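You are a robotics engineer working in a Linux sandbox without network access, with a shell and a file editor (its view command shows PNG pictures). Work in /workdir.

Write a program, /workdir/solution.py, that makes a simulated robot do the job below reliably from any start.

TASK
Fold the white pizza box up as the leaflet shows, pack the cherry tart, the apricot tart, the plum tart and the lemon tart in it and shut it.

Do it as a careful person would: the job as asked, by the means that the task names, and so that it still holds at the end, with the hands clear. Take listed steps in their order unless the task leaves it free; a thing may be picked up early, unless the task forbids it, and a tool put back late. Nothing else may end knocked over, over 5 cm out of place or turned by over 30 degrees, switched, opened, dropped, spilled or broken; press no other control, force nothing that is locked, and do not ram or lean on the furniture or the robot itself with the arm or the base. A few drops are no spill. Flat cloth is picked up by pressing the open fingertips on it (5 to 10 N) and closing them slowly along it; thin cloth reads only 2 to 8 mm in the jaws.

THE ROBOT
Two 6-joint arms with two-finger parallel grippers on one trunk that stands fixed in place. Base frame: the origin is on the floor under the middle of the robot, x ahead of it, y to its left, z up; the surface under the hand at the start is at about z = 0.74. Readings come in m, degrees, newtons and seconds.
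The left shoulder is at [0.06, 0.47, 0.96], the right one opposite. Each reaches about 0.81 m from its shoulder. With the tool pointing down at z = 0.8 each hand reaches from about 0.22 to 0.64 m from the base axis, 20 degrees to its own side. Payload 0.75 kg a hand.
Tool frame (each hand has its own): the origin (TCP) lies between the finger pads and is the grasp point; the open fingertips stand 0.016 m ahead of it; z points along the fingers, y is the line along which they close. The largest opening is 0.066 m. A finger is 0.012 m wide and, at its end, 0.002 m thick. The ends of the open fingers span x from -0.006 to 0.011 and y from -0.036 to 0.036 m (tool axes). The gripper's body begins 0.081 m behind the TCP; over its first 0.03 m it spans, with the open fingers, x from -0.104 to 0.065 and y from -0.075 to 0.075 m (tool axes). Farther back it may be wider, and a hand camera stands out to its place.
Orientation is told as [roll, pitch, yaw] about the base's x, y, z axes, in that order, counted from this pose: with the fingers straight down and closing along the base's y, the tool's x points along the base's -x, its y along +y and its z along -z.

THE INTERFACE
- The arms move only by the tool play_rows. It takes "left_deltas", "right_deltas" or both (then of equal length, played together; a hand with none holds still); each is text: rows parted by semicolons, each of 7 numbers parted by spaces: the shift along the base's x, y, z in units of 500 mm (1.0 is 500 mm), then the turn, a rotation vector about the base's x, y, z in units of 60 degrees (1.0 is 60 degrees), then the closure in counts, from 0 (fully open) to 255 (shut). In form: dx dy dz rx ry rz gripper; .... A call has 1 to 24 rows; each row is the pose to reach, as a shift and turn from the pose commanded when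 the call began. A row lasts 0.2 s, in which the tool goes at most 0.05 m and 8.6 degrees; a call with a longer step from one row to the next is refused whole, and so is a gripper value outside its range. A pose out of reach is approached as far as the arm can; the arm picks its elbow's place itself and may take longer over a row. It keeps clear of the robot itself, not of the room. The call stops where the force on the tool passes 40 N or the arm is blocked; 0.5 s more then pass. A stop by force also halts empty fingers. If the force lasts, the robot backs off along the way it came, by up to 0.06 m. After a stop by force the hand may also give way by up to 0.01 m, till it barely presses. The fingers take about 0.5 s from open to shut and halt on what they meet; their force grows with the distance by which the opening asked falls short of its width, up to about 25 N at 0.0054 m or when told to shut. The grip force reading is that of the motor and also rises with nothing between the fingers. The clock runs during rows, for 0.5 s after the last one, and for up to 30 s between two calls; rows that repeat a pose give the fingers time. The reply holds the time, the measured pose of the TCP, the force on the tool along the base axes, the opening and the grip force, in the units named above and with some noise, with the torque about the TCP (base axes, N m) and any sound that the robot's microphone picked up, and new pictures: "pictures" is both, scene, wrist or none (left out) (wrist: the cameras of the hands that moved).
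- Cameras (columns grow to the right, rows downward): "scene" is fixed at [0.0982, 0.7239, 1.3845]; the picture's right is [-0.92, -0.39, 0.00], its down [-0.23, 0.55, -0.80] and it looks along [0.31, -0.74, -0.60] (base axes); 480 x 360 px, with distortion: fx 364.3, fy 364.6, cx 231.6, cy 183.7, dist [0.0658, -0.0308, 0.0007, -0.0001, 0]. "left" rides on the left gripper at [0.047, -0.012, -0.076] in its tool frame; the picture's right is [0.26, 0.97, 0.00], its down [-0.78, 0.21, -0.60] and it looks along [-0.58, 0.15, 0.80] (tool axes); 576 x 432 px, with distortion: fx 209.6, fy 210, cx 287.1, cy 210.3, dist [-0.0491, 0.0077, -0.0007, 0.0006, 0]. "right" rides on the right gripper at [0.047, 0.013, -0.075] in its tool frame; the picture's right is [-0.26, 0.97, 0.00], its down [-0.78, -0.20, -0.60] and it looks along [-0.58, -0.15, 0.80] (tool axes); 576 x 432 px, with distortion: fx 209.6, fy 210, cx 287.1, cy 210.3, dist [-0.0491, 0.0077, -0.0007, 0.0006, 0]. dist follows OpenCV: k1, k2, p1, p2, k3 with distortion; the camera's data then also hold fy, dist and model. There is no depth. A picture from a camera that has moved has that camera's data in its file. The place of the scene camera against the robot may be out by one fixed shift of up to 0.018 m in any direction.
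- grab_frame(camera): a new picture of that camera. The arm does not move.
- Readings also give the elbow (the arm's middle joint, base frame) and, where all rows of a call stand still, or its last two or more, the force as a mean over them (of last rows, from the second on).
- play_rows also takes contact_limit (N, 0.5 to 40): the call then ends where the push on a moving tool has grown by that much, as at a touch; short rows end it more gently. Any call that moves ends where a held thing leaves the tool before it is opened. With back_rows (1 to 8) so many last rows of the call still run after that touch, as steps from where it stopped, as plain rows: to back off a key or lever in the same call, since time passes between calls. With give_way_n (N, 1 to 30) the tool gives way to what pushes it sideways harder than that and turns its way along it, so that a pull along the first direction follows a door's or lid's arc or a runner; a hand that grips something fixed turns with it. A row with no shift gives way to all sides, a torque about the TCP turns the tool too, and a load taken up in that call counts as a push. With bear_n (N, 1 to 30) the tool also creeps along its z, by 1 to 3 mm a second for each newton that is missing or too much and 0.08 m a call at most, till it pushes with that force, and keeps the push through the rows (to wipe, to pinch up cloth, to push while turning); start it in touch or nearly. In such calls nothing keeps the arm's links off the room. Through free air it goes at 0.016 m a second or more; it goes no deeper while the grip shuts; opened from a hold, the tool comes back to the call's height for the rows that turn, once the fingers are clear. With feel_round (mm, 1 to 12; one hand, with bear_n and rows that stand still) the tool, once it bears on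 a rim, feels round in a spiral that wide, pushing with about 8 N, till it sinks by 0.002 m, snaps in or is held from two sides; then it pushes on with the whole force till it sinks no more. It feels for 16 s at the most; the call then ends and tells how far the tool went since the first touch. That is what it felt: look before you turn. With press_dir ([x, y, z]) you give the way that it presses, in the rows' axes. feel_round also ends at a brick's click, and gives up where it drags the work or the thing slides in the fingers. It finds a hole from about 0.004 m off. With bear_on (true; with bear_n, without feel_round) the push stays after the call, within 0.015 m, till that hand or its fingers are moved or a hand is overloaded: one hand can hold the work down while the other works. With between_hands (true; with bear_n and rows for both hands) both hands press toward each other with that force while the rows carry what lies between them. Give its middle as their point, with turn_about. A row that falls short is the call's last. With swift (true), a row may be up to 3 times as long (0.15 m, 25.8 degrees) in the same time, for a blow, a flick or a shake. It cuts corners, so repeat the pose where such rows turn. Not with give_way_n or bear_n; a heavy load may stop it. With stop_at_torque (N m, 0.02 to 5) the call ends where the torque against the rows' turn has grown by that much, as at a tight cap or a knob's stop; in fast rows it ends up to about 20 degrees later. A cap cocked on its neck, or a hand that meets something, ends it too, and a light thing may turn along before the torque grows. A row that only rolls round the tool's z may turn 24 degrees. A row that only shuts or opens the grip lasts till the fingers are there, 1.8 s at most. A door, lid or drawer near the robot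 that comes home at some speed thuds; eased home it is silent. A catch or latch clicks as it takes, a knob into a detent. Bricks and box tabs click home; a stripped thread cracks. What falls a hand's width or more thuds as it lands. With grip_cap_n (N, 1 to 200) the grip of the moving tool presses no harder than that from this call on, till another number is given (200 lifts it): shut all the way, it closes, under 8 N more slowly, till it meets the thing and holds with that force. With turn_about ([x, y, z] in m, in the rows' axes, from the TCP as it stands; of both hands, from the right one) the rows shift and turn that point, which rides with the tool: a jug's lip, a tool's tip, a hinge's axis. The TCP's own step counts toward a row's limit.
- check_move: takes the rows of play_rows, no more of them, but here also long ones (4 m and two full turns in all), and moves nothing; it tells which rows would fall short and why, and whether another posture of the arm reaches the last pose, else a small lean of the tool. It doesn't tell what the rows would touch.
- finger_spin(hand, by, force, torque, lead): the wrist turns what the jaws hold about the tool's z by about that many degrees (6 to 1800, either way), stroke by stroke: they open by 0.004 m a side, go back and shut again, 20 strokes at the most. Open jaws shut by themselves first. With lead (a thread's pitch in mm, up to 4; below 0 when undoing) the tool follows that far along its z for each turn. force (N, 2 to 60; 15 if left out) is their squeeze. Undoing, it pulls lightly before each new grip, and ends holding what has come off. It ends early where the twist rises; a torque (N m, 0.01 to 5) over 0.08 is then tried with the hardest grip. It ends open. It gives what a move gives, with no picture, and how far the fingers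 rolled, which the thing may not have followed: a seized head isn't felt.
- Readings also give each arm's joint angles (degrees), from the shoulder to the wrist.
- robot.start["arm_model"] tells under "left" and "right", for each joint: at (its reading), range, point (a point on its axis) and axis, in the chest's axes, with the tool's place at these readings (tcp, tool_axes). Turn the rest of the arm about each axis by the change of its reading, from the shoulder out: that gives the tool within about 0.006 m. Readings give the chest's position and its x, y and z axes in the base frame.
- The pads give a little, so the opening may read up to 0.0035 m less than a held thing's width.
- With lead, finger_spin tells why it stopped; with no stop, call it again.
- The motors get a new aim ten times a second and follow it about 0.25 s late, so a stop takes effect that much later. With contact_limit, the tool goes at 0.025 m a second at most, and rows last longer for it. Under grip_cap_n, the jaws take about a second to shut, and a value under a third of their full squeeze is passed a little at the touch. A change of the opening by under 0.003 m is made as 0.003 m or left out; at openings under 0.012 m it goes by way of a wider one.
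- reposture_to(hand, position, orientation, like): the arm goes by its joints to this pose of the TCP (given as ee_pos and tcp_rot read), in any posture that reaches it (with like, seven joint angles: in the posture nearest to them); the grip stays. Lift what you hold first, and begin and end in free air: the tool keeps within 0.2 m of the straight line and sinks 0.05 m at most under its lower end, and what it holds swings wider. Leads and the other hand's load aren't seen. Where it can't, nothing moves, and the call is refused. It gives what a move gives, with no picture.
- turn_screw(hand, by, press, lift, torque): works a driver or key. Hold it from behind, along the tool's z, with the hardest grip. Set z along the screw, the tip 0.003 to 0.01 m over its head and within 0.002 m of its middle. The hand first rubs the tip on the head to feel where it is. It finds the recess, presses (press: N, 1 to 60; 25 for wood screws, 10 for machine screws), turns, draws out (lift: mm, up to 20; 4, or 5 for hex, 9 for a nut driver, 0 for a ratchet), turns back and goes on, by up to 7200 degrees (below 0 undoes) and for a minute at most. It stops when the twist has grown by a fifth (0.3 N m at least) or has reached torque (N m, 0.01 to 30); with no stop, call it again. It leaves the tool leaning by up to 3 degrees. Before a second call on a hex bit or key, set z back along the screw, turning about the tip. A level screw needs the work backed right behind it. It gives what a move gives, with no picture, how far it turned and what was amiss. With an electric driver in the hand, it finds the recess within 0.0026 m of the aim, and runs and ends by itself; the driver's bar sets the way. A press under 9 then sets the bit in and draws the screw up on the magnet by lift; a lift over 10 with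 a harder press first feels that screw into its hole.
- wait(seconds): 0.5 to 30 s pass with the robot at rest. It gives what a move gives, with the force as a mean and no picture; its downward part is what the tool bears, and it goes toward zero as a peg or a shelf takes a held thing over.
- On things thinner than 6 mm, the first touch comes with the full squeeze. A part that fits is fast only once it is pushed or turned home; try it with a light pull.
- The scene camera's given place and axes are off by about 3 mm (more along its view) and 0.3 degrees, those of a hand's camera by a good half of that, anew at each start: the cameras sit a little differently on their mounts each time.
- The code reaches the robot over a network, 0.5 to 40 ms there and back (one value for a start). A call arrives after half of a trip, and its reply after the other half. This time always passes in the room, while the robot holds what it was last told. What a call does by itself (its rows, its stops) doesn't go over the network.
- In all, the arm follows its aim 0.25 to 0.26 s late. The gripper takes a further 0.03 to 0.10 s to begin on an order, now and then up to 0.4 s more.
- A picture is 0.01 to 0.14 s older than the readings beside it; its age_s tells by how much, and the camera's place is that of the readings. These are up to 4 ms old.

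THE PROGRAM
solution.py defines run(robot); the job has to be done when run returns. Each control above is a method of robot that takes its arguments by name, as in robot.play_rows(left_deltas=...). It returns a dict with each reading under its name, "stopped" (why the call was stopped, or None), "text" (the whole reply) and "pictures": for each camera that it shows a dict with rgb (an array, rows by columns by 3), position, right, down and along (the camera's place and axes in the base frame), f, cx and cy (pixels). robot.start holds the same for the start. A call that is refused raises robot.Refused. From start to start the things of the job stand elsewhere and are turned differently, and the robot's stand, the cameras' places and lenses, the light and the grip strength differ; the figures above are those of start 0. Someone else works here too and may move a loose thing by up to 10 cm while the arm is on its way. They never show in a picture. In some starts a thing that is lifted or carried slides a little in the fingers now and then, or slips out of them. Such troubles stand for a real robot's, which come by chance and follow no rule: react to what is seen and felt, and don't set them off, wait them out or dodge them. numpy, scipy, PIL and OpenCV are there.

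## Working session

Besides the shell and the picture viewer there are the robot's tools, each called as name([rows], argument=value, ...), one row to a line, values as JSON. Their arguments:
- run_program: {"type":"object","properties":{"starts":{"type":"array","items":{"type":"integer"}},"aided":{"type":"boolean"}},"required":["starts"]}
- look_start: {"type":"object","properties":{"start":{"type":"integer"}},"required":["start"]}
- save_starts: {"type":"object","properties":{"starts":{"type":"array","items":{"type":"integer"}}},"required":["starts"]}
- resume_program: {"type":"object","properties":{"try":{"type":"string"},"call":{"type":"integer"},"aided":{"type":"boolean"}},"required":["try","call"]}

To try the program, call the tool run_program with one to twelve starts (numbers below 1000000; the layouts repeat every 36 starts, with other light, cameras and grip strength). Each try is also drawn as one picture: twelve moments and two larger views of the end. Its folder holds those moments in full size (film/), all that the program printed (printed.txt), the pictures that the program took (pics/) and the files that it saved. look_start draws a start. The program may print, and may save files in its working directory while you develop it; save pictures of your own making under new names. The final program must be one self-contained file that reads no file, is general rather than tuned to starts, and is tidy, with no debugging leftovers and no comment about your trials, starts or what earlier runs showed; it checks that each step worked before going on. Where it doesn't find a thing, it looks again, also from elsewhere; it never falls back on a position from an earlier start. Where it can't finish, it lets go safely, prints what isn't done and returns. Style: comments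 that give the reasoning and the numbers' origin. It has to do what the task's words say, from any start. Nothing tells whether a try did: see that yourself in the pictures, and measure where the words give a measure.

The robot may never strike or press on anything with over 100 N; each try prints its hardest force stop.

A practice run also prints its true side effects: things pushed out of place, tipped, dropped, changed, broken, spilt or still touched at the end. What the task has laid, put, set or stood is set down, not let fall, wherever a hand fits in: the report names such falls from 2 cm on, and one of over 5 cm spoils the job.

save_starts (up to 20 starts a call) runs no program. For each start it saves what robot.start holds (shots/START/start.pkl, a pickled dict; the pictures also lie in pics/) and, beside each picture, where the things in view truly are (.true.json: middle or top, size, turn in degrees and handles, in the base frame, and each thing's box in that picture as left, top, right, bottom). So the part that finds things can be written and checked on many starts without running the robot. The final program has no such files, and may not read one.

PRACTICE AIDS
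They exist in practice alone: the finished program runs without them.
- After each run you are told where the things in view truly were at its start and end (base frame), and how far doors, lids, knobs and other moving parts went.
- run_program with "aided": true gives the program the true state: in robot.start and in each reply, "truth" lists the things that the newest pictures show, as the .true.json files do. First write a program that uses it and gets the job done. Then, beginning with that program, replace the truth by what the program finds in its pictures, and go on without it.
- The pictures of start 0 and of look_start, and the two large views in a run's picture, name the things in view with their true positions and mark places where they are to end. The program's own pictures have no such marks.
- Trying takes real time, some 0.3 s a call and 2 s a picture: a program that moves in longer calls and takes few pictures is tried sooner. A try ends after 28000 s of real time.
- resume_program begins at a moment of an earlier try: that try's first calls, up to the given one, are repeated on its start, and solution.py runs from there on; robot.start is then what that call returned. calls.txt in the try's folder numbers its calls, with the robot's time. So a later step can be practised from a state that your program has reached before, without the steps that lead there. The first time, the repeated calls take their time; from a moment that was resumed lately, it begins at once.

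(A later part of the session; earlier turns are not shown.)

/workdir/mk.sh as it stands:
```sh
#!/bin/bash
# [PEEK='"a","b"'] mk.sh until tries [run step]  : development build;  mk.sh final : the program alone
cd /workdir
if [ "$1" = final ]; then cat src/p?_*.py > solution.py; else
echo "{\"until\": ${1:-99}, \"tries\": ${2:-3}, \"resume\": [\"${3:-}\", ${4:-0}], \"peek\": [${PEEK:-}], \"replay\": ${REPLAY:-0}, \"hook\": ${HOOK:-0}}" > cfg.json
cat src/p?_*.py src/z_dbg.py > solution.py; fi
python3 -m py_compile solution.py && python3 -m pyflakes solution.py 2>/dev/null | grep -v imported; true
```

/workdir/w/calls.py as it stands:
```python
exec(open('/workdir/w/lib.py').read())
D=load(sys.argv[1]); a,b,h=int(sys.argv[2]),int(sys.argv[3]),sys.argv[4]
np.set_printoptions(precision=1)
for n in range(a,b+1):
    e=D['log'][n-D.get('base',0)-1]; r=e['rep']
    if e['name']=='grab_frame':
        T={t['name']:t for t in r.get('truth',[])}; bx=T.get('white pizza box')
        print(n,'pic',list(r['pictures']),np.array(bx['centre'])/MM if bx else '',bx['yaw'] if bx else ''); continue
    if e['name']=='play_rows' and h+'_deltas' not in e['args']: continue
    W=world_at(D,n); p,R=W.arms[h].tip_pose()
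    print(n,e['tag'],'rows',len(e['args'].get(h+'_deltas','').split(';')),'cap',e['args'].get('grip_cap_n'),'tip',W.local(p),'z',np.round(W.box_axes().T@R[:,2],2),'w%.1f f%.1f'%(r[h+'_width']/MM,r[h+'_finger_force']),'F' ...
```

```bash
cd /workdir; d=$(ls -d runs/14* | tail -1); echo $d; grep -c DIFFERS $d/out.txt; tail -14 $d/out.txt | cut -c1-260
```

```text
runs/141_start125
0
566 STOPPED ['bite', 'dbg_move'] stopped in row 3 (left hand): the held thing left the tool; the commanded pose is now the measured one
574   measure/observe ll q1.00 box 423 -39 -2.2 err -3.8 -3.2 -0.2 wing-=9.0~1(9.0) be+=79.2~1(74.9) play 0.12
1.9 19 11
586 start inner [ 5.7 36.8] tilt -1 w 50.4 f 0.1 F [ 4.5 -4.7 -2.8] {'': [439.0, -42.0, 2.0, None], 'lid': [449.0, 194.0, 1.0, 0.1], 'left lid wing': [346.0, 201.0, 11.0, 29.7]}
588 . inner [7.7 6.3] tilt 29 w 50.4 f 0.1 F [-6.7  4.8 -0.3] {'': [439.0, -42.0, 2.0, None], 'lid': [449.0, 194.0, 1.0, 0.1], 'left lid wing': [346.0, 201.0, 11.0, 29.7]}
590 . inner [9.  5.1] tilt 49 w 50.4 f 0.0 F [-8.2  4.8  0.6] {'': [439.0, -42.0, 2.0, None], 'lid': [449.0, 194.0, 1.0, 0.1], 'left lid wing': [346.0, 201.0, 10.0, 27.7]}
592 . inner [9.1 3.3] tilt 49 w 12.3 f 0.0 F [-5.9  3.4  0.3] {'': [439.0, -42.0, 2.0, None], 'lid': [447.0, 195.0, 1.0, 0.0], 'left lid wing': [343.0, 201.0, 10.0, 26.3]}
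594 . inner [4.  4.1] tilt 25 w 9.5 f 0.1 F [-3.6  1.1 -3. ] {'': [438.0, -41.0, 1.0, None], 'lid': [444.0, 195.0, 1.0, -0.0], 'left lid wing': [340.0, 201.0, 10.0, 26.2]}
596 . inner [5.6 8.2] tilt -1 w 9.5 f 0.0 F [ 1.3 -1.9 -1.7] {'': [438.0, -41.0, 2.0, None], 'lid': [444.0, 196.0, 1.0, 0.0], 'left lid wing': [340.0, 201.0, 9.0, 24.5]}
598 . inner [2.8 2.4] tilt 0 w 9.8 f 0.5 F [-6.5  4.6  1.4] {'': [436.0, -38.0, 14.0, None], 'lid': [442.0, 198.0, 13.0, -0.2], 'left lid wing': [337.0, 204.0, 5.0, 16.4]}
600 . inner [ 1.8 -0.2] tilt 0 w 9.5 f 0.0 F [-7.6  4.7  6.4] {'': [434.0, -38.0, 26.0, None], 'lid': [439.0, 198.0, 25.0, -0.3], 'left lid wing': [337.0, 204.0, 2.0, 15.6]}
602 . inner [ 2.  -0.5] tilt 0 w 9.5 f 0.0 F [-7.7  4.9 17.3] {'': [435.0, -38.0, 21.0, None], 'lid': [440.0, 198.0, 21.0, -0.1], 'left lid wing': [337.0, 204.0, 2.0, 12.5]}
604 . inner [ 7.4 12.8] tilt -1 w 9.5 f 0.0 F [ 5.3 -6.  -2.7] {'': [438.0, -40.0, 2.0, None], 'lid': [444.0, 196.0, 1.0, 0.0], 'left lid wing': [340.0, 202.0, 9.0, 22.8]}
606 . inner [ 7.3 41.9] tilt -1 w 9.5 f 0.1 F [ 4.2 -3.3 -0.6] {'': [438.0, -40.0, 2.0, None], 'lid': [444.0, 196.0, 1.0, 0.0], 'left lid wing': [340.0, 202.0, 9.0, 22.8]}
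```

```bash
cd /workdir && python3 w/calls.py 141_start125 575 585 left | cut -c1-200; sed -n 573,587p runs/140_start125/calls.txt;  sed -n 573,587p runs/141_start125/calls.txt
```

```text
575 seat/dbg_move rows 5 cap None tip [-102.8  259.7   13.6] z [ 0.1 -0.  -1. ] w52.1 f0.0 F [ 4.3 -3.5 -2.2] 
576 seat/dbg_move rows 5 cap 200 tip [-105.7  262.     2.1] z [ 0.1  0.  -1. ] w52.1 f0.1 F [-7.2  6.3  2.8] 
577 seat/dbg_move rows 5 cap None tip [-104.2  260.1    2.2] z [ 0.1 -0.  -1. ] w37.8 f0.2 F [ 0.5 -1.2  1.1] 
578 bite/dbg_move rows 5 cap None tip [-104.2  260.1    1.6] z [ 0.1  0.  -1. ] w37.8 f0.2 F [-2.1 -1.3 17.7] 
579 bite/dbg_move rows 4 cap 11 tip [-104.2  260.2    1.8] z [ 0.1  0.  -1. ] w37.2 f8.9 F [-1.1 -1.4 13.4] 
580 bite/dbg_move rows 5 cap 13 tip [-95.1 258.2   5.6] z [-0.1 -0.  -1. ] w37.0 f12.0 F [-1.  -3.7  8.6] 
581 bite/dbg_move rows 5 cap 16 tip [-93.7 258.3   8.8] z [-0.3 -0.  -1. ] w36.7 f14.9 F [-6.8  2.  11.6] 
582 bite/dbg_move rows 5 cap 16 tip [-92.  258.3  12. ] z [-0.4 -0.  -0.9] w36.7 f14.7 F [-6.9  1.8 11.4] 
583 bite/dbg_move rows 8 cap 16 tip [-86.7 258.8  19.1] z [-0.8 -0.  -0.7] w35.8 f15.0 F [ 0.5 -1.  11.1] 
584 bite/dbg_move rows 13 cap None tip [-93.1 256.4  19.4] z [-0.5 -0.  -0.9] w50.4 f0.0 F [ 3.1 -2.4 -1.3] 
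585 bite/dbg_move rows 10 cap None tip [-106.4  257.7   39.9] z [ 0. -0. -1.] w50.4 f0.1 F [ 4.5 -4.7 -2.8] 
573 987.2 s play_rows
574 987.3 s grab_frame
575 990.1 s play_rows
576 991.9 s play_rows
577 993.5 s play_rows
578 995.0 s play_rows
579 1001.1 s play_rows
580 1003.1 s play_rows
581 1004.9 s play_rows
582 1006.4 s play_rows
583 1009.1 s play_rows
584 1012.2 s play_rows
585 1014.8 s play_rows
586 1015.9 s play_rows
587 1017.6 s play_rows
573 987.2 s play_rows
574 987.3 s grab_frame
575 1007.4 s play_rows
576 1009.0 s play_rows
577 1010.5 s play_rows
578 1012.0 s play_rows
579 1018.2 s play_rows
580 1019.7 s play_rows
581 1021.2 s play_rows
582 1022.8 s play_rows
583 1025.4 s play_rows
584 1028.6 s play_rows
585 1031.1 s play_rows
586 1031.2 s grab_frame
587 1033.3 s play_rows
```

```bash
cd /workdir && REPLAY=584 HOOK=585 ./mk.sh 99 10 140_start125 8
```

```text
(no output)
```

resume_program(try="runs/140_start125", call=584, aided=true)

```text
start 125: the program ran to its end; ended at 1051 s after 22 calls; force stops 0; side effects: none; picture: runs/142_start125/film.png
truly, at the start (base frame, m): white pizza box middle [0.372, -0.104, 0.741], turned -12.0 degrees; cherry tart middle [0.541, 0.301, 0.751], turned 111.0 degrees; white pizza box inside top [0.372, -0.103, 0.743], turned -12.0 degrees; apricot tart middle [0.298, -0.385, 0.751], turned 17.0 degrees; plum tart middle [0.218, 0.31, 0.751], turned 177.0 degrees; lemon tart middle [0.55, -0.266, 0.751], turned 175.0 degrees; white pizza box left lid wing middle [0.319, 0.152, 0.741], turned to 0.0 degrees (shut 90.0, open 0.0); white pizza box left back ear middle [0.285, 0.037, 0.741], turned to 0.0 degrees (shut 90.0, open 0.0); white pizza box lid middle [0.422, 0.127, 0.741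], turned to 0.0 degrees (shut 90.0, open 0.0); white pizza box back wall middle [0.397, 0.014, 0.741], turned to -0.0 degrees (shut 90.0, open 0.0); white pizza box lid flap middle [0.445, 0.235, 0.741], turned to 0.0 degrees (shut 90.0, open 0.0); white pizza box right lid wing middle [0.526, 0.107, 0.741], turned to 0.0 degrees (shut 90.0, open 0.0); white pizza box left side middle [0.259, -0.08, 0.741], turned to 0.0 degrees (shut 90.0, open 0.0); white pizza box right back ear middle [0.51, -0.011, 0.741], turned to 0.0 degrees (shut 90.0, open 0.0); white pizza box front wall middle [0.346, -0.223, 0.741], turned to -0.0 degrees (shut 90.0, open 0.0); white pizza box wall top middle [0.341, -0.249, 0.741], turned to -0.0 degrees (shut 90.0, open 0.0)
truly, at the end (base frame, m): white pizza box middle [0.418, -0.042, 0.742], turned -4.0 degrees; cherry tart middle [0.541, 0.396, 0.751], turned 120.0 degrees; white pizza box inside top [0.418, -0.04, 0.743], turned -4.0 degrees; apricot tart middle [0.374, -0.469, 0.751], turned -5.0 degrees; lemon tart middle [0.593, -0.318, 0.751], turned 167.0 degrees; white pizza box left lid wing middle [0.331, 0.205, 0.747], turned to 16.5 degrees (shut 90.0, open 0.0); white pizza box lid middle [0.435, 0.194, 0.741], turned to 0.0 degrees (shut 90.0, open 0.0); white pizza box lid flap middle [0.443, 0.304, 0.742], turned to 0.6 degrees (shut 90.0, open 0.0); white pizza box left back ear middle [0.359, 0.064, 0.766], turned to 73.3 degrees (shut 90.0, open 0.0); white pizza box back wall middle [0.427, 0.079, 0.742], turned to -0.1 degrees (shut 90.0, open 0.0); white pizza box right lid wing middle [0.523, 0.19, 0.76], turned to 86.6 degrees (shut 90.0, open 0.0); white pizza box right back ear middle [0.491, 0.053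, 0.766], turned to 74.8 degrees (shut 90.0, open 0.0); white pizza box left side middle [0.326, -0.035, 0.766], turned to 88.9 degrees (shut 90.0, open 0.0); white pizza box right side middle [0.51, -0.049, 0.766], turned to 88.9 degrees (shut 90.0, open 0.0); white pizza box inner wall middle [0.411, -0.131, 0.767], turned to 95.3 degrees (shut 90.0, open 0.0); white pizza box wall top middle [0.411, -0.135, 0.79], turned to 83.8 degrees (shut 90.0, open 0.0)
truly, parts that move: white pizza box left lid wing turns from 90 (shut) to 0 (open) degrees: 0 at the start, 0 to 63.3 on the way, 16.5 at the end; white pizza box left back ear turns from 90 (shut) to 0 (open) degrees: 0 at the start, 0 to 73.3 on the way, 73.3 at the end; white pizza box lid turns from 90 (shut) to 0 (open) degrees: 0 at the start, -3.2 to 0.2 on the way, 0 at the end; white pizza box back wall turns from 90 (shut) to 0 (open) degrees: -0 at the start, -1.4 to -0 on the way, -0.1 at the end; white pizza box lid flap turns from 90 (shut) to 0 (open) degrees: 0 at the start, 0 to 0.6 on the way, 0.6 at the end; white pizza box right lid wing turns from 90 (shut) to 0 (open) degrees: 0 at the start, 0 to 86.8 on the way, 86.6 at the end; white pizza box left side turns from 90 (shut) to 0 (open) degrees: 0 at the start, 0 to 88.9 on the way, 88.9 at the end; white pizza box right back ear turns from 90 (shut) to 0 (open) degrees: 0 at the start, 0 to 74.9 on the way, 74.8 at the end
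```

```bash
cd /workdir; d=$(ls -d runs/14* | tail -1); echo $d; grep -c DIFFERS $d/out.txt; tail -12 $d/out.txt | cut -c1-260
```

```text
runs/142_start125
0
1.9 19 11
586 start inner [ 4.7 35.5] tilt -1 w 50.4 f 0.2 F [ 2.9 -1.7 -4.6] {'': [394.0, -39.0, 106.0, None], 'lid': [394.0, 197.0, 113.0, -3.2], 'left lid wing': [337.0, 203.0, 27.0, 31.1]}
588 . inner [7.9 5.2] tilt 29 w 50.4 f 0.3 F [-3.1  2.9 -1. ] {'': [423.0, -40.0, 48.0, None], 'lid': [431.0, 196.0, 49.0, -0.7], 'left lid wing': [336.0, 203.0, 6.0, 31.1]}
590 . inner [8.4 3.2] tilt 49 w 50.4 f 0.2 F [-1.3  0.   0.1] {'': [433.0, -42.0, 11.0, None], 'lid': [442.0, 194.0, 12.0, -1.2], 'left lid wing': [338.0, 201.0, 12.0, 31.1]}
592 . inner [7.8 2.7] tilt 49 w 10.6 f 0.5 F [ 1.1 -1.4 -0.8] {'': [435.0, -42.0, 3.0, None], 'lid': [442.0, 194.0, 4.0, -1.2], 'left lid wing': [339.0, 200.0, 13.0, 31.1]}
594 . inner [4.8 3.5] tilt 25 w 10.6 f 0.2 F [-2.3  0.6 -2.3] {'': [420.0, -42.0, 44.0, None], 'lid': [429.0, 194.0, 45.0, -0.8], 'left lid wing': [333.0, 202.0, 5.0, 31.1]}
596 . inner [5.4 7.6] tilt -0 w 10.6 f 0.0 F [-2.8  4.3 -0.1] {'': [418.0, -42.0, 2.0, None], 'lid': [435.0, 194.0, 1.0, 0.2], 'left lid wing': [332.0, 205.0, 11.0, 28.8]}
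598 . inner [4.1 3.4] tilt -0 w 10.6 f 0.1 F [-5.7  3.8  2. ] {'': [418.0, -41.0, 2.0, None], 'lid': [435.0, 194.0, 1.0, 0.2], 'left lid wing': [330.0, 205.0, 7.0, 16.6]}
600 . inner [3.2 0.7] tilt 0 w 10.6 f 0.2 F [-5.3  2.9  9.9] {'': [416.0, -41.0, 18.0, None], 'lid': [433.0, 194.0, 17.0, -0.1], 'left lid wing': [329.0, 205.0, 3.0, 12.9]}
602 . inner [3.4 0.1] tilt -0 w 10.9 f 1.1 F [-2.3  2.5 17. ] {'': [417.0, -41.0, 6.0, None], 'lid': [435.0, 194.0, 6.0, 0.1], 'left lid wing': [329.0, 205.0, 2.0, 3.5]}
604 . inner [ 8.4 13.4] tilt -1 w 10.6 f 0.0 F [ 1.1 -0.6 -2.1] {'': [418.0, -42.0, 2.0, None], 'lid': [435.0, 194.0, 1.0, 0.0], 'left lid wing': [331.0, 205.0, 7.0, 16.5]}
606 . inner [ 9.2 41.9] tilt -1 w 10.6 f 0.0 F [ 4.  -3.1 -1.3] {'': [418.0, -42.0, 2.0, None], 'lid': [435.0, 194.0, 1.0, 0.0], 'left lid wing': [331.0, 205.0, 7.0, 16.5]}
```

```bash
cd /workdir; ls; cat mk.sh; wc -l src/*; cat w/exp.py; cat w/peek.py
```

```text
__pycache__
cfg.json
mk.sh
o.sh
pics
runs
shots
solution.py
src
src_ctx10
src_ctx12
src_ctx13
src_ctx15
src_ctx9
src_f120
src_f123
src_ok096
src_ok101
src_ok117
src_ok132
src_ok136
start0
w
#!/bin/bash
# [PEEK='"a","b"'] mk.sh until tries [run step]  : development build;  mk.sh final : the program alone
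cd /workdir
if [ "$1" = final ]; then cat src/p?_*.py > solution.py; else
echo "{\"until\": ${1:-99}, \"tries\": ${2:-3}, \"resume\": [\"${3:-}\", ${4:-0}], \"peek\": [${PEEK:-}], \"replay\": ${REPLAY:-0}, \"hook\": ${HOOK:-0}}" > cfg.json
cat src/p?_*.py src/z_dbg.py > solution.py; fi
python3 -m py_compile solution.py && python3 -m pyflakes solution.py 2>/dev/null | grep -v imported; true
      0 src/old
    192 src/p1_arm.py
    127 src/p2_box.py
    522 src/p3_see.py
    334 src/p4_move.py
    359 src/p5_fold.py
    655 src/p6_job.py
    107 src/z_dbg.py
   2296 total
g={**globals()}; exec(open('/workdir/w/peek.py').read(),g); c,hand,peek,mv=g['c'],g['hand'],g['peek'],g['mv']
print(c.dip,c.press,c.shove)
peek('start')
mv(c.inner(4,15,15,50),c.inner(4,3,30,50),stride=10)
mv(c.inner(4,1,50,50),stride=10)
mv(*[c.inner(4,1,50,w) for w in (40,30,20,10,10)],stride=10)
mv(c.inner(4,3,25,10),stride=6)
mv(c.inner(4,6,0,10),stride=6)
mv(c.inner(4,4,0,10,press=6),stride=4)
mv(c.inner(4,2,0,10,press=12),stride=4)
mv(c.inner(4,0,0,10,press=16),stride=4)
mv(c.inner(4,12,0,10),stride=6)
mv(c.inner(4,40,0,10),stride=12)
import inspect
world=job.world
c=next((f.frame.f_locals['self'] for f in inspect.stack() if isinstance(f.frame.f_locals.get('self'),Crease)),None)
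hand=c.hand
def peek(tag):
    r=job.robot.grab_frame(camera=hand.name); T={t['name'].replace('white pizza box','').strip():t for t in r['truth']}; l=PROXY.last
    p,R=hand.here()[:2]; tn=true_name(c.name,world.sense).replace('white pizza box ','')
    print(PROXY.n(),tag,'inner',np.array(c.inner_tip()),'tilt %.0f'%np.degrees(np.arcsin(R[:,2]@world.towards(*c.out))),'w %.1f f %.1f'%(hand.width,l[hand.name+'_finger_force']),'F',np.array(l[hand.name+'_wrist_force']),{k:(np.array(T[k]['centre'])*1000-[0,0,740]).round().tolist()+[T[k].get('now')] for k in ('','lid',tn) if k in T})
def mv(*a,**k):
    hand.move(*a,**k); peek('.')wc: src/old: Is a directory
```

```bash
cd /workdir; cat src/p5_fold.py
```

```text
# ---------------------------------------------------------------------------------------------
# Working on one crease. A crease keeps about 0.63 of the farthest bend that it has had, less
# 10 degrees (measured), so a wall stands upright only after a bend to about 160 degrees.

def springback(farthest):
    return 0.63 * farthest - 10


class Crease:
    """A hand at work across a crease, with one finger inside it and one outside.

    Places are (inward of the crease, over the table); a positive tilt leans the hand over the box.
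    """

    def __init__(self, hand, name, along=0.0):
        self.hand, self.world, self.name = hand, hand.world, name
        _, point, axis, outline = PANELS[name]
        self.out = np.cross(UP, axis)
        self.place = point / MM + np.abs(axis) * along
        self.length = np.median(np.sort((outline - point[:2]) @ self.out[:2])[-2:]) / MM
        self.dip = 2.1                  # how far the outer fingertip reaches down a flat wall's edge
        self.press = 19                 # N on the inner fingertip; the joints' friction reads as up to 20 more
        self.shove = 4 if name == "inner" else 8    # N, see bite; less where the arm would read it as too much

    def outer(self, inward, z, tilt, width=0.0, ask=None, push=(0, 0)):
        """The pose with the outer fingertip at this place; push is (inward, down)."""
        world, out = self.world, self.world.towards(*self.out)
        across = out * cos(tilt) + UP * sin(tilt)
        usual = self.hand.pose(0, 0, 0, crosswise=abs(self.out[0]) > 0.5).axes[:, 1]
        tip = world.at(*self.place[:2], z + self.hand.level) - (out * inward + across * width / 2) * MM
        return Pose(tip, frame(out * sin(tilt) - UP * cos(tilt), across * np.sign(usual @ out)),
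                    width if ask is None else ask, -out * push[0] - UP * push[1])

    def inner(self, inset, rise, tilt, width, ask=None, press=0.0, shove=0.0):
        """The pose with the inner fingertip inset from the crease and rise over the card."""
        return self.outer(inset - width * cos(tilt), CARD / MM + rise + width * sin(tilt), tilt, width, ask, (shove, press))

    def on_wall(self, angle, r, tilt, ask, press=0.0):
        """The pose with the middle of the fingertips r up a wall that stands at this angle."""
        return self.outer(-r * cos(angle), CARD / MM / 2 + r * sin(angle), tilt, 0, ask, (0, press))

    def inner_tip(self):
        """Inset of the inner fingertip and its rise over the card, as read."""
        tip, axes = self.hand.here()[:2]
        across = axes[:, 1] * np.sign(axes[:, 1] @ self.world.towards(*self.out))
        local = self.world.local(tip - across * self.hand.width * MM / 2)
        return (self.place - local) @ self.out, local[2] - self.hand.level - CARD / MM

    def hover(self, angle):
        """Over the crease, with the open fingers either side of the wall's plan."""
        return self.inner(4, max(25, self.length * sin(angle) + 10), 0, min(self.length + 12, FULL_WIDTH))

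    def overlook(self):
        return self.outer(85, 80, 0, 0, FULL_WIDTH)

    def measure(self):
        """The wall's angle. From one place two angles can look alike, so it is seen from two."""
        hand = self.hand
        if hand.height < 90:
            hand.move(self.hover(90), stride=15)
        hand.arrive(self.overlook())
        earlier = hand.rig.views(hand.name)
        hand.arrive(self.hover(90))
        hand.rig.observe(hand.name, earlier=earlier)
        if self.world.doubt(self.name) > 6:
            raise Failed(f"the {self.name} can't be made out")
        return self.world.angle(self.name)

    def seat(self, angle, tilt, inset):
        """Set the inner fingertip by the crease and bring the outer finger up to the wall's edge."""
        hand, span = self.hand, self.length * cos(angle) + 3 * sin(angle) + inset
        wide, aim = self.length + 12, inset + 2
        hand.arrive(self.inner(aim, 12, tilt, span, wide), stride=15)
        hand.move(self.inner(aim, 0, tilt, span, wide, 6), stride=4, cap=FULL_GRIP)
        hand.level = np.clip(hand.level + self.inner_tip()[1], -6, 6)
        # pressed so lightly, the box slides until the edge and the crease just fit between the fingers
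        hand.move(self.inner(aim, 0, tilt, span, span + 5, 6), *[self.inner(aim, 0, tilt, span, span, 6)] * 2, stride=6)
        return self.inner_tip()[0], span

    def bite(self, angle, farthest=52):
        """Pinch a low wall between its edge and its crease and tilt the hand, so that the outer
        finger takes the edge along by friction. Friction also has to keep the inner fingertip
        from sliding under that grip; an inward shove hands part of this over to the table.
        Press and shove ease off with the tilt, to stay under the force stop."""
        hand, start, press = self.hand, -self.dip / self.length / DEG, self.press
        inset, span = self.seat(angle, start, -2)
        self.world.expect(self.name, angle + 24, 14)
        hand.move(self.inner(inset, 0, start, span, span, press), stride=6)
        hand.move(*[self.inner(inset, 0, start, span, 0, press)] * 2, cap=11)
        inset, reached = self.inner_tip()[0], 0
        slid = 0.6 * span < hand.width < span - 4
        # A new crease resists most at about 20 degrees, with 0.24 N m. A wall that slopes
        # already needs less friction, and may rise between the jaws and let them close.
        caps, shove, least = ((13, 16, 16, 16), self.shove, span - 8) if angle < 12 else ((12, 12, 13, 13), 4, 8)
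        for tilt, cap, ease in zip((9, 18, 28, farthest), caps, (0, 0, 1, 4)):
            if hand.width > least:
                hand.move(self.inner(inset, 0, tilt, hand.width, 0, press - ease, shove - ease), stride=6, cap=cap)
                reached = tilt if hand.width > least else reached
        if reached < 25:
            self.shove = min(self.shove + 3, 11)
        # Too deep, the outer fingertip stands on the table and the inner one, unloaded, slides;
        # too shallow, the outer one misses the edge.
        if reached < 18 and angle < 4:
            self.dip = np.clip(self.dip + (-0.6 if slid else 0.4), 0.7, 3)
        if hand.width < (least if reached < 25 else min(least, span / 2)):
            return self.release()
        width, inset, wide = hand.width, self.inner_tip()[0], self.length + 10
        tilt = min(springback(angle + farthest), 35)
        hand.move(*[self.inner(inset, 0, farthest, width + 2, width + 4, 12)] * 2, self.inner(inset, 0, tilt + 5, width + 4, press=9),
                  self.inner(inset + 1, 2, tilt, width + 4), *[self.inner(inset + 3, 3, tilt, wide)] * 2, stride=8)
        hand.move(self.inner(inset + 3, 6, 0, wide), self.hover(40), stride=12)

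    def stand_up(self, angle, tilt):
        """Shut the jaws on a wall that slopes enough to rise between them, then tilt it farther."""
        hand = self.hand
        inset, span = self.seat(angle, 0, 2)
        self.world.expect(self.name, (angle + springback(86 + tilt)) / 2 + 5, 15)
        hand.move(self.inner(inset, 0, 0, span, span, self.press), stride=6, cap=20)
        hand.move(*[self.inner(inset - 2, 0, 0, width, width - 3, self.press - 3) for width in np.linspace(span, 3, 10)],
                  *[self.inner(inset - 2, 0, 0, 2, 0, self.press - 3)] * 2, stride=6)
        self.check_grip()
        inset, back = self.inner_tip()[0], springback(86 + tilt) - 77
        hand.move(self.inner(inset + 1, 0, tilt, 2, 0, 12), stride=10, cap=FULL_GRIP)
        hand.move(self.inner(inset, 0, back, 2, 0, 5), self.inner(inset + 4, 3, back, 14, 24),
                  self.on_wall(back + 83, self.length + 12, back, 24), stride=10)

    def overbend(self, angle):
        """Take the wall half way up, where the gripper's body clears the box at a tilt of 56.
        Outward the hand tilts by only 7 degrees; at the far walls the arm can't reach much more."""
        hand, r = self.hand, self.length / 2 + 1
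        hand.move(self.on_wall(angle + 2, self.length + 12, -7, 26), self.on_wall(angle + 2, r, -7, 26), stride=10, cap=FULL_GRIP)
        self.world.expect(self.name, 75, 13)
        hand.move(*[self.on_wall((angle + 78) / 2, r, -7, 0)] * 3)
        self.check_grip()
        hand.move(*[self.on_wall(85 + t, r, t, 0, 8) for t in (0, 8, 16, 24, 32, 40, 48, 52, 56, 56)], stride=10)
        hand.move(*[self.on_wall(85 + t, r, t, 0, 8) for t in (45, 30, 15, 0)], self.on_wall(78, r, -7, 0), stride=12)
        hand.move(*[self.on_wall(78, r, -7, 24)] * 2, self.on_wall(82, self.length + 12, -7, 24), stride=15)

    def fold_over(self):
        """Pin the card with the inner fingertip, just beyond the wall's reach, and shut the outer
        finger on the wall until it lies almost flat. So nothing pushes the box along."""
        hand = self.hand

        def at(width, press):
            # at these tilts the wall's edge rolls on the outer finger without sliding, until the
            # fingertip takes over, 28 mm up the wall; at the least width the wall lies at 163 degrees
            tilt = np.interp(width, (17.6, 25.4, 35, 48, 63), (27.4, 38.4, 39.8, 34.4, 25))
            return self.inner(self.length + 2, 0, tilt, width, press=press)

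        hand.arrive(at(FULL_WIDTH, 0).raised(45), at(FULL_WIDTH, 0).raised(25), stride=20)
        hand.move(at(FULL_WIDTH, 0).raised(10), stride=10, cap=FULL_GRIP)
        self.world.expect(self.name, 85, 13)
        hand.move(at(FULL_WIDTH, 6), at(FULL_WIDTH, self.press - 3), stride=4)
        hand.move(*[at(width, self.press - 3) for width in (*np.linspace(63, 17.6, 16), 17.6, 17.6)], stride=6)
        hand.move(at(25, 9), at(33, 7), at(42, 5), at(52, 4), at(FULL_WIDTH, 2), at(FULL_WIDTH, 0).raised(4), stride=8)
        hand.move(at(FULL_WIDTH, 0).raised(35), stride=15)

    def check_grip(self):
        if not 1.2 < self.hand.width < 5:
            raise Failed(f"the {self.name} is not between the fingers")

    def release(self):
        """Let go in the middle of a bend. A wall that stands between the jaws is first brought
        back upright: let spring from far over, it can clamp the fingertip in its crease."""
        hand, crease, out = self.hand, self.world.at(*self.place), self.world.towards(*self.out)
        here = hand.here()
        tilt = np.arcsin(here.axes[:, 2] @ out)
        if 1.2 < hand.width < 16 and tilt > 10 * DEG and np.linalg.norm(here.tip - crease) < 40 * MM:
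            backs = [turn(np.cross(UP, out) * tilt * t) for t in np.linspace(0, 1, 5)]
            hand.move(*[Pose(crease + R @ (here.tip - crease), R @ here.axes, here.opening).pressing(5) for R in backs], stride=10)
        hand.withdraw()

    def set_to(self, rest):
        """Bend the wall in stages, each chosen by the angle seen, until it rests at this angle."""
        hand = self.hand
        hand.fly(self.overlook().raised(30))
        # A press near the table's edge would tip the box, and the robot's shelf is in the way there.
        # After a setback the box has just been placed as well as can be.
        overbent, start, nearest = False, self.world.at(0, 0), max(hand.rig.edge + 0.012, 0.3)
        if hand.rig.setbacks:
            nearest = min(nearest, self.world.at(*self.place[:2])[0] - 5 * MM)
        for _ in range(12):
            angle = self.measure()
            if angle >= rest:
                return hand.rise(100)
            if np.linalg.norm(self.world.at(0, 0) - start) > 22 * MM or self.world.at(*self.place[:2])[0] < nearest:
                raise Failed("the box has slid from its station")
            try:
                if angle < 30:
                    self.bite(max(angle, 0), 52 if rest > 20 else 41)
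                elif angle < 58:
                    self.stand_up(angle, 48 if rest > 50 else 10)
                elif rest < 80 or angle < (68 if overbent else 74):
                    self.overbend(angle)
                    overbent = True
                else:
                    self.fold_over()
            except Failed as trouble:
                print(f"While bending the {self.name}: {trouble}.")
                if "force" in str(trouble):
                    self.press, self.shove = max(self.press - 1.5, 13), max(self.shove - 3, 0)
                self.release()
                if "reach" in str(trouble):
                    raise Failed("the box has to be placed anew") from None
                hand.fly(self.overlook().raised(30))
        raise Failed(f"the {self.name} does not stay up")


def swing_ear(hand, end, s, start, farthest, rest):
    """Swing an ear in with the shut fingers, half way up it, until it rests at this angle."""
    world, name = hand.world, named(end + " ear", s)
    e, r, lean = (-1, 43, 25) if end == "front" else (1, 38, -32)

    def at(angle, r=r):
        hinge = 91.5 + 25 / np.tan(world.angle(named("side", s)) * DEG)
        return hand.pose(s * (hinge - r * sin(angle)), e * (93.2 + r * cos(angle)), 22.5, lean)

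    for _ in range(3):
        if world.doubt(name) < 6 and world.angle(name) >= rest:
            return
        first = min(start, world.angle(name) - 32)
        hand.move(at(first, r + 4).raised(55), at(first, r + 4))
        world.expect(name, 60, 25)
        hand.move(*[at(a) for a in np.linspace(first + 15, farthest, 11)], stride=12)
        hand.arrive(*[at(a) for a in np.linspace(farthest, 50, 6)], at(50).raised(55), at(75, 20).raised(60), stride=20)
        hand.rig.observe(hand.name)
        farthest += 3
    if world.doubt(name) > 6 or world.angle(name) < rest:
        raise Failed(f"the {name} does not stay in")


class Hem(Crease):
    """The front wall with its narrow top and its inner wall, which fold over the front ears.
    The other hand pins the floor meanwhile."""

    def __init__(self, hand):
        super().__init__(hand, "front")

    @staticmethod
    def along(angle):
        return np.array([-cos(angle), sin(angle)])

    def on_inner(self, wall, top, hem, d):
        """The place d along the inner wall; hem is the sum of the top's and the inner wall's angles."""
        return 48 * self.along(wall) + 6.8 * self.along(wall + top) + d * self.along(wall + hem)

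    def crease_top(self):
        """Slide the jaws over the lifted inner wall up to the narrow top, bend that by 110
        degrees, and with the same grip lift the front wall far enough for a finger to go under."""
        hand, world, at = self.hand, self.world, self.outer
        wall, top, inner = map(world.angle, ("front", "top", "inner"))
        edge, high = self.on_inner(wall, top, top + inner, 47.6)
        low, tilt = max(high - 12, 5), max(wall + top + inner, 35) - 90
        hand.move(at(edge - 20, low + 65, -20, 30), cap=FULL_GRIP)
        hand.arrive(at(edge - 16, low + 15, tilt, 30), stride=20)
        hand.rig.observe(hand.name, slid=0.5)
        hand.guide(at(edge - 14, low + 1, tilt, 30), gain=(0.8, 0.8))
        hand.guide(at(edge - 12, low, tilt, 30), at(edge + 7, max(low - 10, 5), tilt, 30))
        for name, angle, spread in (("front", 15, 12.5), ("top", 35, 25), ("inner", 12, 6)):
            world.expect(name, angle, spread)
        hand.guide(at(-57, 17, -52, 30, push=(2, -2)))
        # the fingertips have to end on the top, which lies 48 to 55 mm from the front wall's foot
        for opening in (16, 5, 5, 5):
            hand.guide(self.on_wall(26, 51, -50, opening, -2))
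            if opening == 5 and abs(np.linalg.norm((world.local(hand.here().tip) - self.place - UP * (hand.level + 1.4))[1:]) - 51) < 1:
                break
        hand.guide(*[self.on_wall(26, 51, -50, 0, -2)] * 3, gain=(0, 0))
        self.check_grip()
        hand.guide(at(-48, 14, -20, 2, 0, (-1, 3)), at(-48.5, 6, 10, 2, 0, (0, 5)), at(-48, 4, 35, 2, 0, (0, 7)), gain=(0, 0))
        self.check_grip()

        def lifted(angle, force, ask=0):
            return at(-48.5 * cos(angle), 2.5 + 48.5 * sin(angle), min(angle - 20, 15), 2, ask, (force * sin(angle), -force * cos(angle)))

        hand.guide(at(-48.5, 4, -10, 2, 0, (0, 3)), gain=(0, 0))
        hand.bias = hand.bias / 2
        hand.guide(*[lifted(angle, min(angle / 4, 4)) for angle in range(10, 51, 10)])
        free = lifted(25, 0, 24)
        hand.guide(lifted(35, 0), lifted(25, 0), free, free, gain=(0, 0))
        # from straight above the inner wall would be seen edge-on
        hand.arrive(at(-60, 100, 5, 2, 24), at(-100, 110, -20, FULL_WIDTH), stride=15)
        self.world.expect("front", 23, 6)

    def clasp(self, wall, hem, r, push, d=36):
        """The pose with the outer fingertip r up the front wall and the inner one d along the inner wall."""
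        top = np.interp(hem, (66, 100, 130, 160, 180), (59, 83, 92, 95, 75))   # its share, as measured
        inner = self.on_inner(wall, top, hem, d) - 1.4 * self.along(wall + hem + 90)
        outer = (inner[1] if r is None else r) * self.along(wall) - 1.4 * self.along(wall + 90)
        gap = inner - outer
        return self.outer(outer[0], outer[1] + 1.4, -np.arctan2(gap[1], gap[0]) / DEG, np.linalg.norm(gap), push=push)

    def roll_over(self):
        """Raise the front wall with the lower finger, fold the hem over with the upper one, and
        go down astride it until the inner wall stands on the floor."""
        hand, at, clasp = self.hand, self.outer, self.clasp

        def arc(angle):
            return at(-40 * cos(angle) - 1.4 * sin(angle), 1.4 + 40 * sin(angle) - 1.4 * cos(angle), -62, FULL_WIDTH,
                      push=(4.2 * sin(angle), -4.2 * cos(angle)))

        hand.move(at(-100, 110, -20, FULL_WIDTH), cap=FULL_GRIP)
        hand.arrive(at(-110, 44, -62, FULL_WIDTH), stride=20)
        hand.guide(at(-76, 25, -62, FULL_WIDTH), at(-58, 14, -62, FULL_WIDTH), at(-38, 10, -62, FULL_WIDTH), gain=(0, 0.5))
        for name, angle, spread in (("front", 55, 20), ("top", 62, 8), ("inner", 50, 28)):
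            self.world.expect(name, angle, spread)
        for angles in (range(24, 61, 6), (66, 72), (76, 80)):
            hand.guide(*map(arc, angles), gain=(0.8, 0.5))
        # The hem bears on the ears and so draws the sides upright, but it also pushes the ears
        # inward, where they would prop it. Eased once, it lets them spring back.
        for stretch in ([(80, 40, (4, 0))] * 3 + [(80, 66, (4, 0))], [(82, 75, (2, 3)), (82, 85, (2, 3))],
                        [(84, 92, (0, 5)), (84, 100, (0, 5)), (86, 108, (0, 6))],
                        [(86, 100, (2, 2)), (86, 90, (2, 2)), (86, 80, (4, 0)), (86, 70, (4, 0))],
                        [(86, 85, (2, 3)), (87, 92, (0, 5)), (87, 100, (0, 5)), (87, 108, (0, 5))]):
            hand.guide(*[clasp(wall, hem, 39, push) for wall, hem, push in stretch], gain=(0.6, 0))
        hand.guide(clasp(89, 119, None, (0, 6)), clasp(89, 125, None, (0, 6)), stride=5, gain=(0.5, 0))
        # The tabs meet the floor at 158 degrees; till then the fingers slide down easily.
        for hem, d in ((138, 37), (148, 42), (153, 46), (154, 47)):
            pose = clasp(89, hem, None, (0, 2), d)
            # opened for a moment, lest the robot take that slide for a lost grip and stop
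            hand.guide(*[pose.opened(hand.width + 5)] * 2 * (hem == 148), pose, stride=5, gain=(0.4, 0.6))
        # Scraping the tabs over the floor takes about all of the grip, even this low down. If they
        # stick, a roll of the hand lifts the inner wall a little, and the arm helps to push.
        for roll, outward in ((0, 0), (8, 3), (11, 6), (11, 6)):
            if hand.width > 12:
                hand.guide(*[at(-1.5, hand.height, tilt, 9, 0, (-outward, 0)) for tilt in (0, -roll, -roll, -roll, 0, 0)], gain=(0, 0))

    def lock(self):
        """With the hem pinched: ease the grip, so that the tabs can drop, and draw them down."""
        hand = self.hand
        if not 6.5 < hand.width < 12:
            raise Failed("the hem is not folded between the fingers")
        for name, angle in (("front", 89.5), ("top", 80), ("inner", 100)):
            self.world.expect(name, angle, 4)
        for s in SIDES:
            self.world.expect(named("side", s), 88.7, 1)
            self.world.expect(named("front ear", s), 89.5, 1)
        pose = hand.here()
        for cap in (13, 7, 5, 4):
            hand.move(*[pose] * 3, cap=cap)
        for down in (1.5, 3, 4):
            if hand.rig.clicks < 2:
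                hand.move(*[pose.raised(-down).pressing(3)] * 3, stride=4)
        pose = hand.here().opened(24)
        hand.move(pose, pose, pose.raised(60), stride=15, cap=FULL_GRIP)

    def press_home(self):
        """Press on the top, with the fingertips across it lest they wedge into a crease. More
        than about 20 N there would tip the box."""
        hand = self.hand
        pose = hand.pose(0, -93, 52.5, opening=30, crosswise=True)
        hand.fly(pose.raised(55))
        hand.arrive(pose.raised(12))
        hand.rig.observe(hand.name)
        pose = hand.pose(0, -93, 52.5, opening=30, crosswise=True)
        hand.move(pose.raised(3), pose.pressing(6), *[pose.pressing(14)] * 2, stride=4)
        hand.move(pose, pose.raised(50), stride=15)
        hand.move(pose.raised(65).shifted(self.world.towards(0, -0.09)))
```

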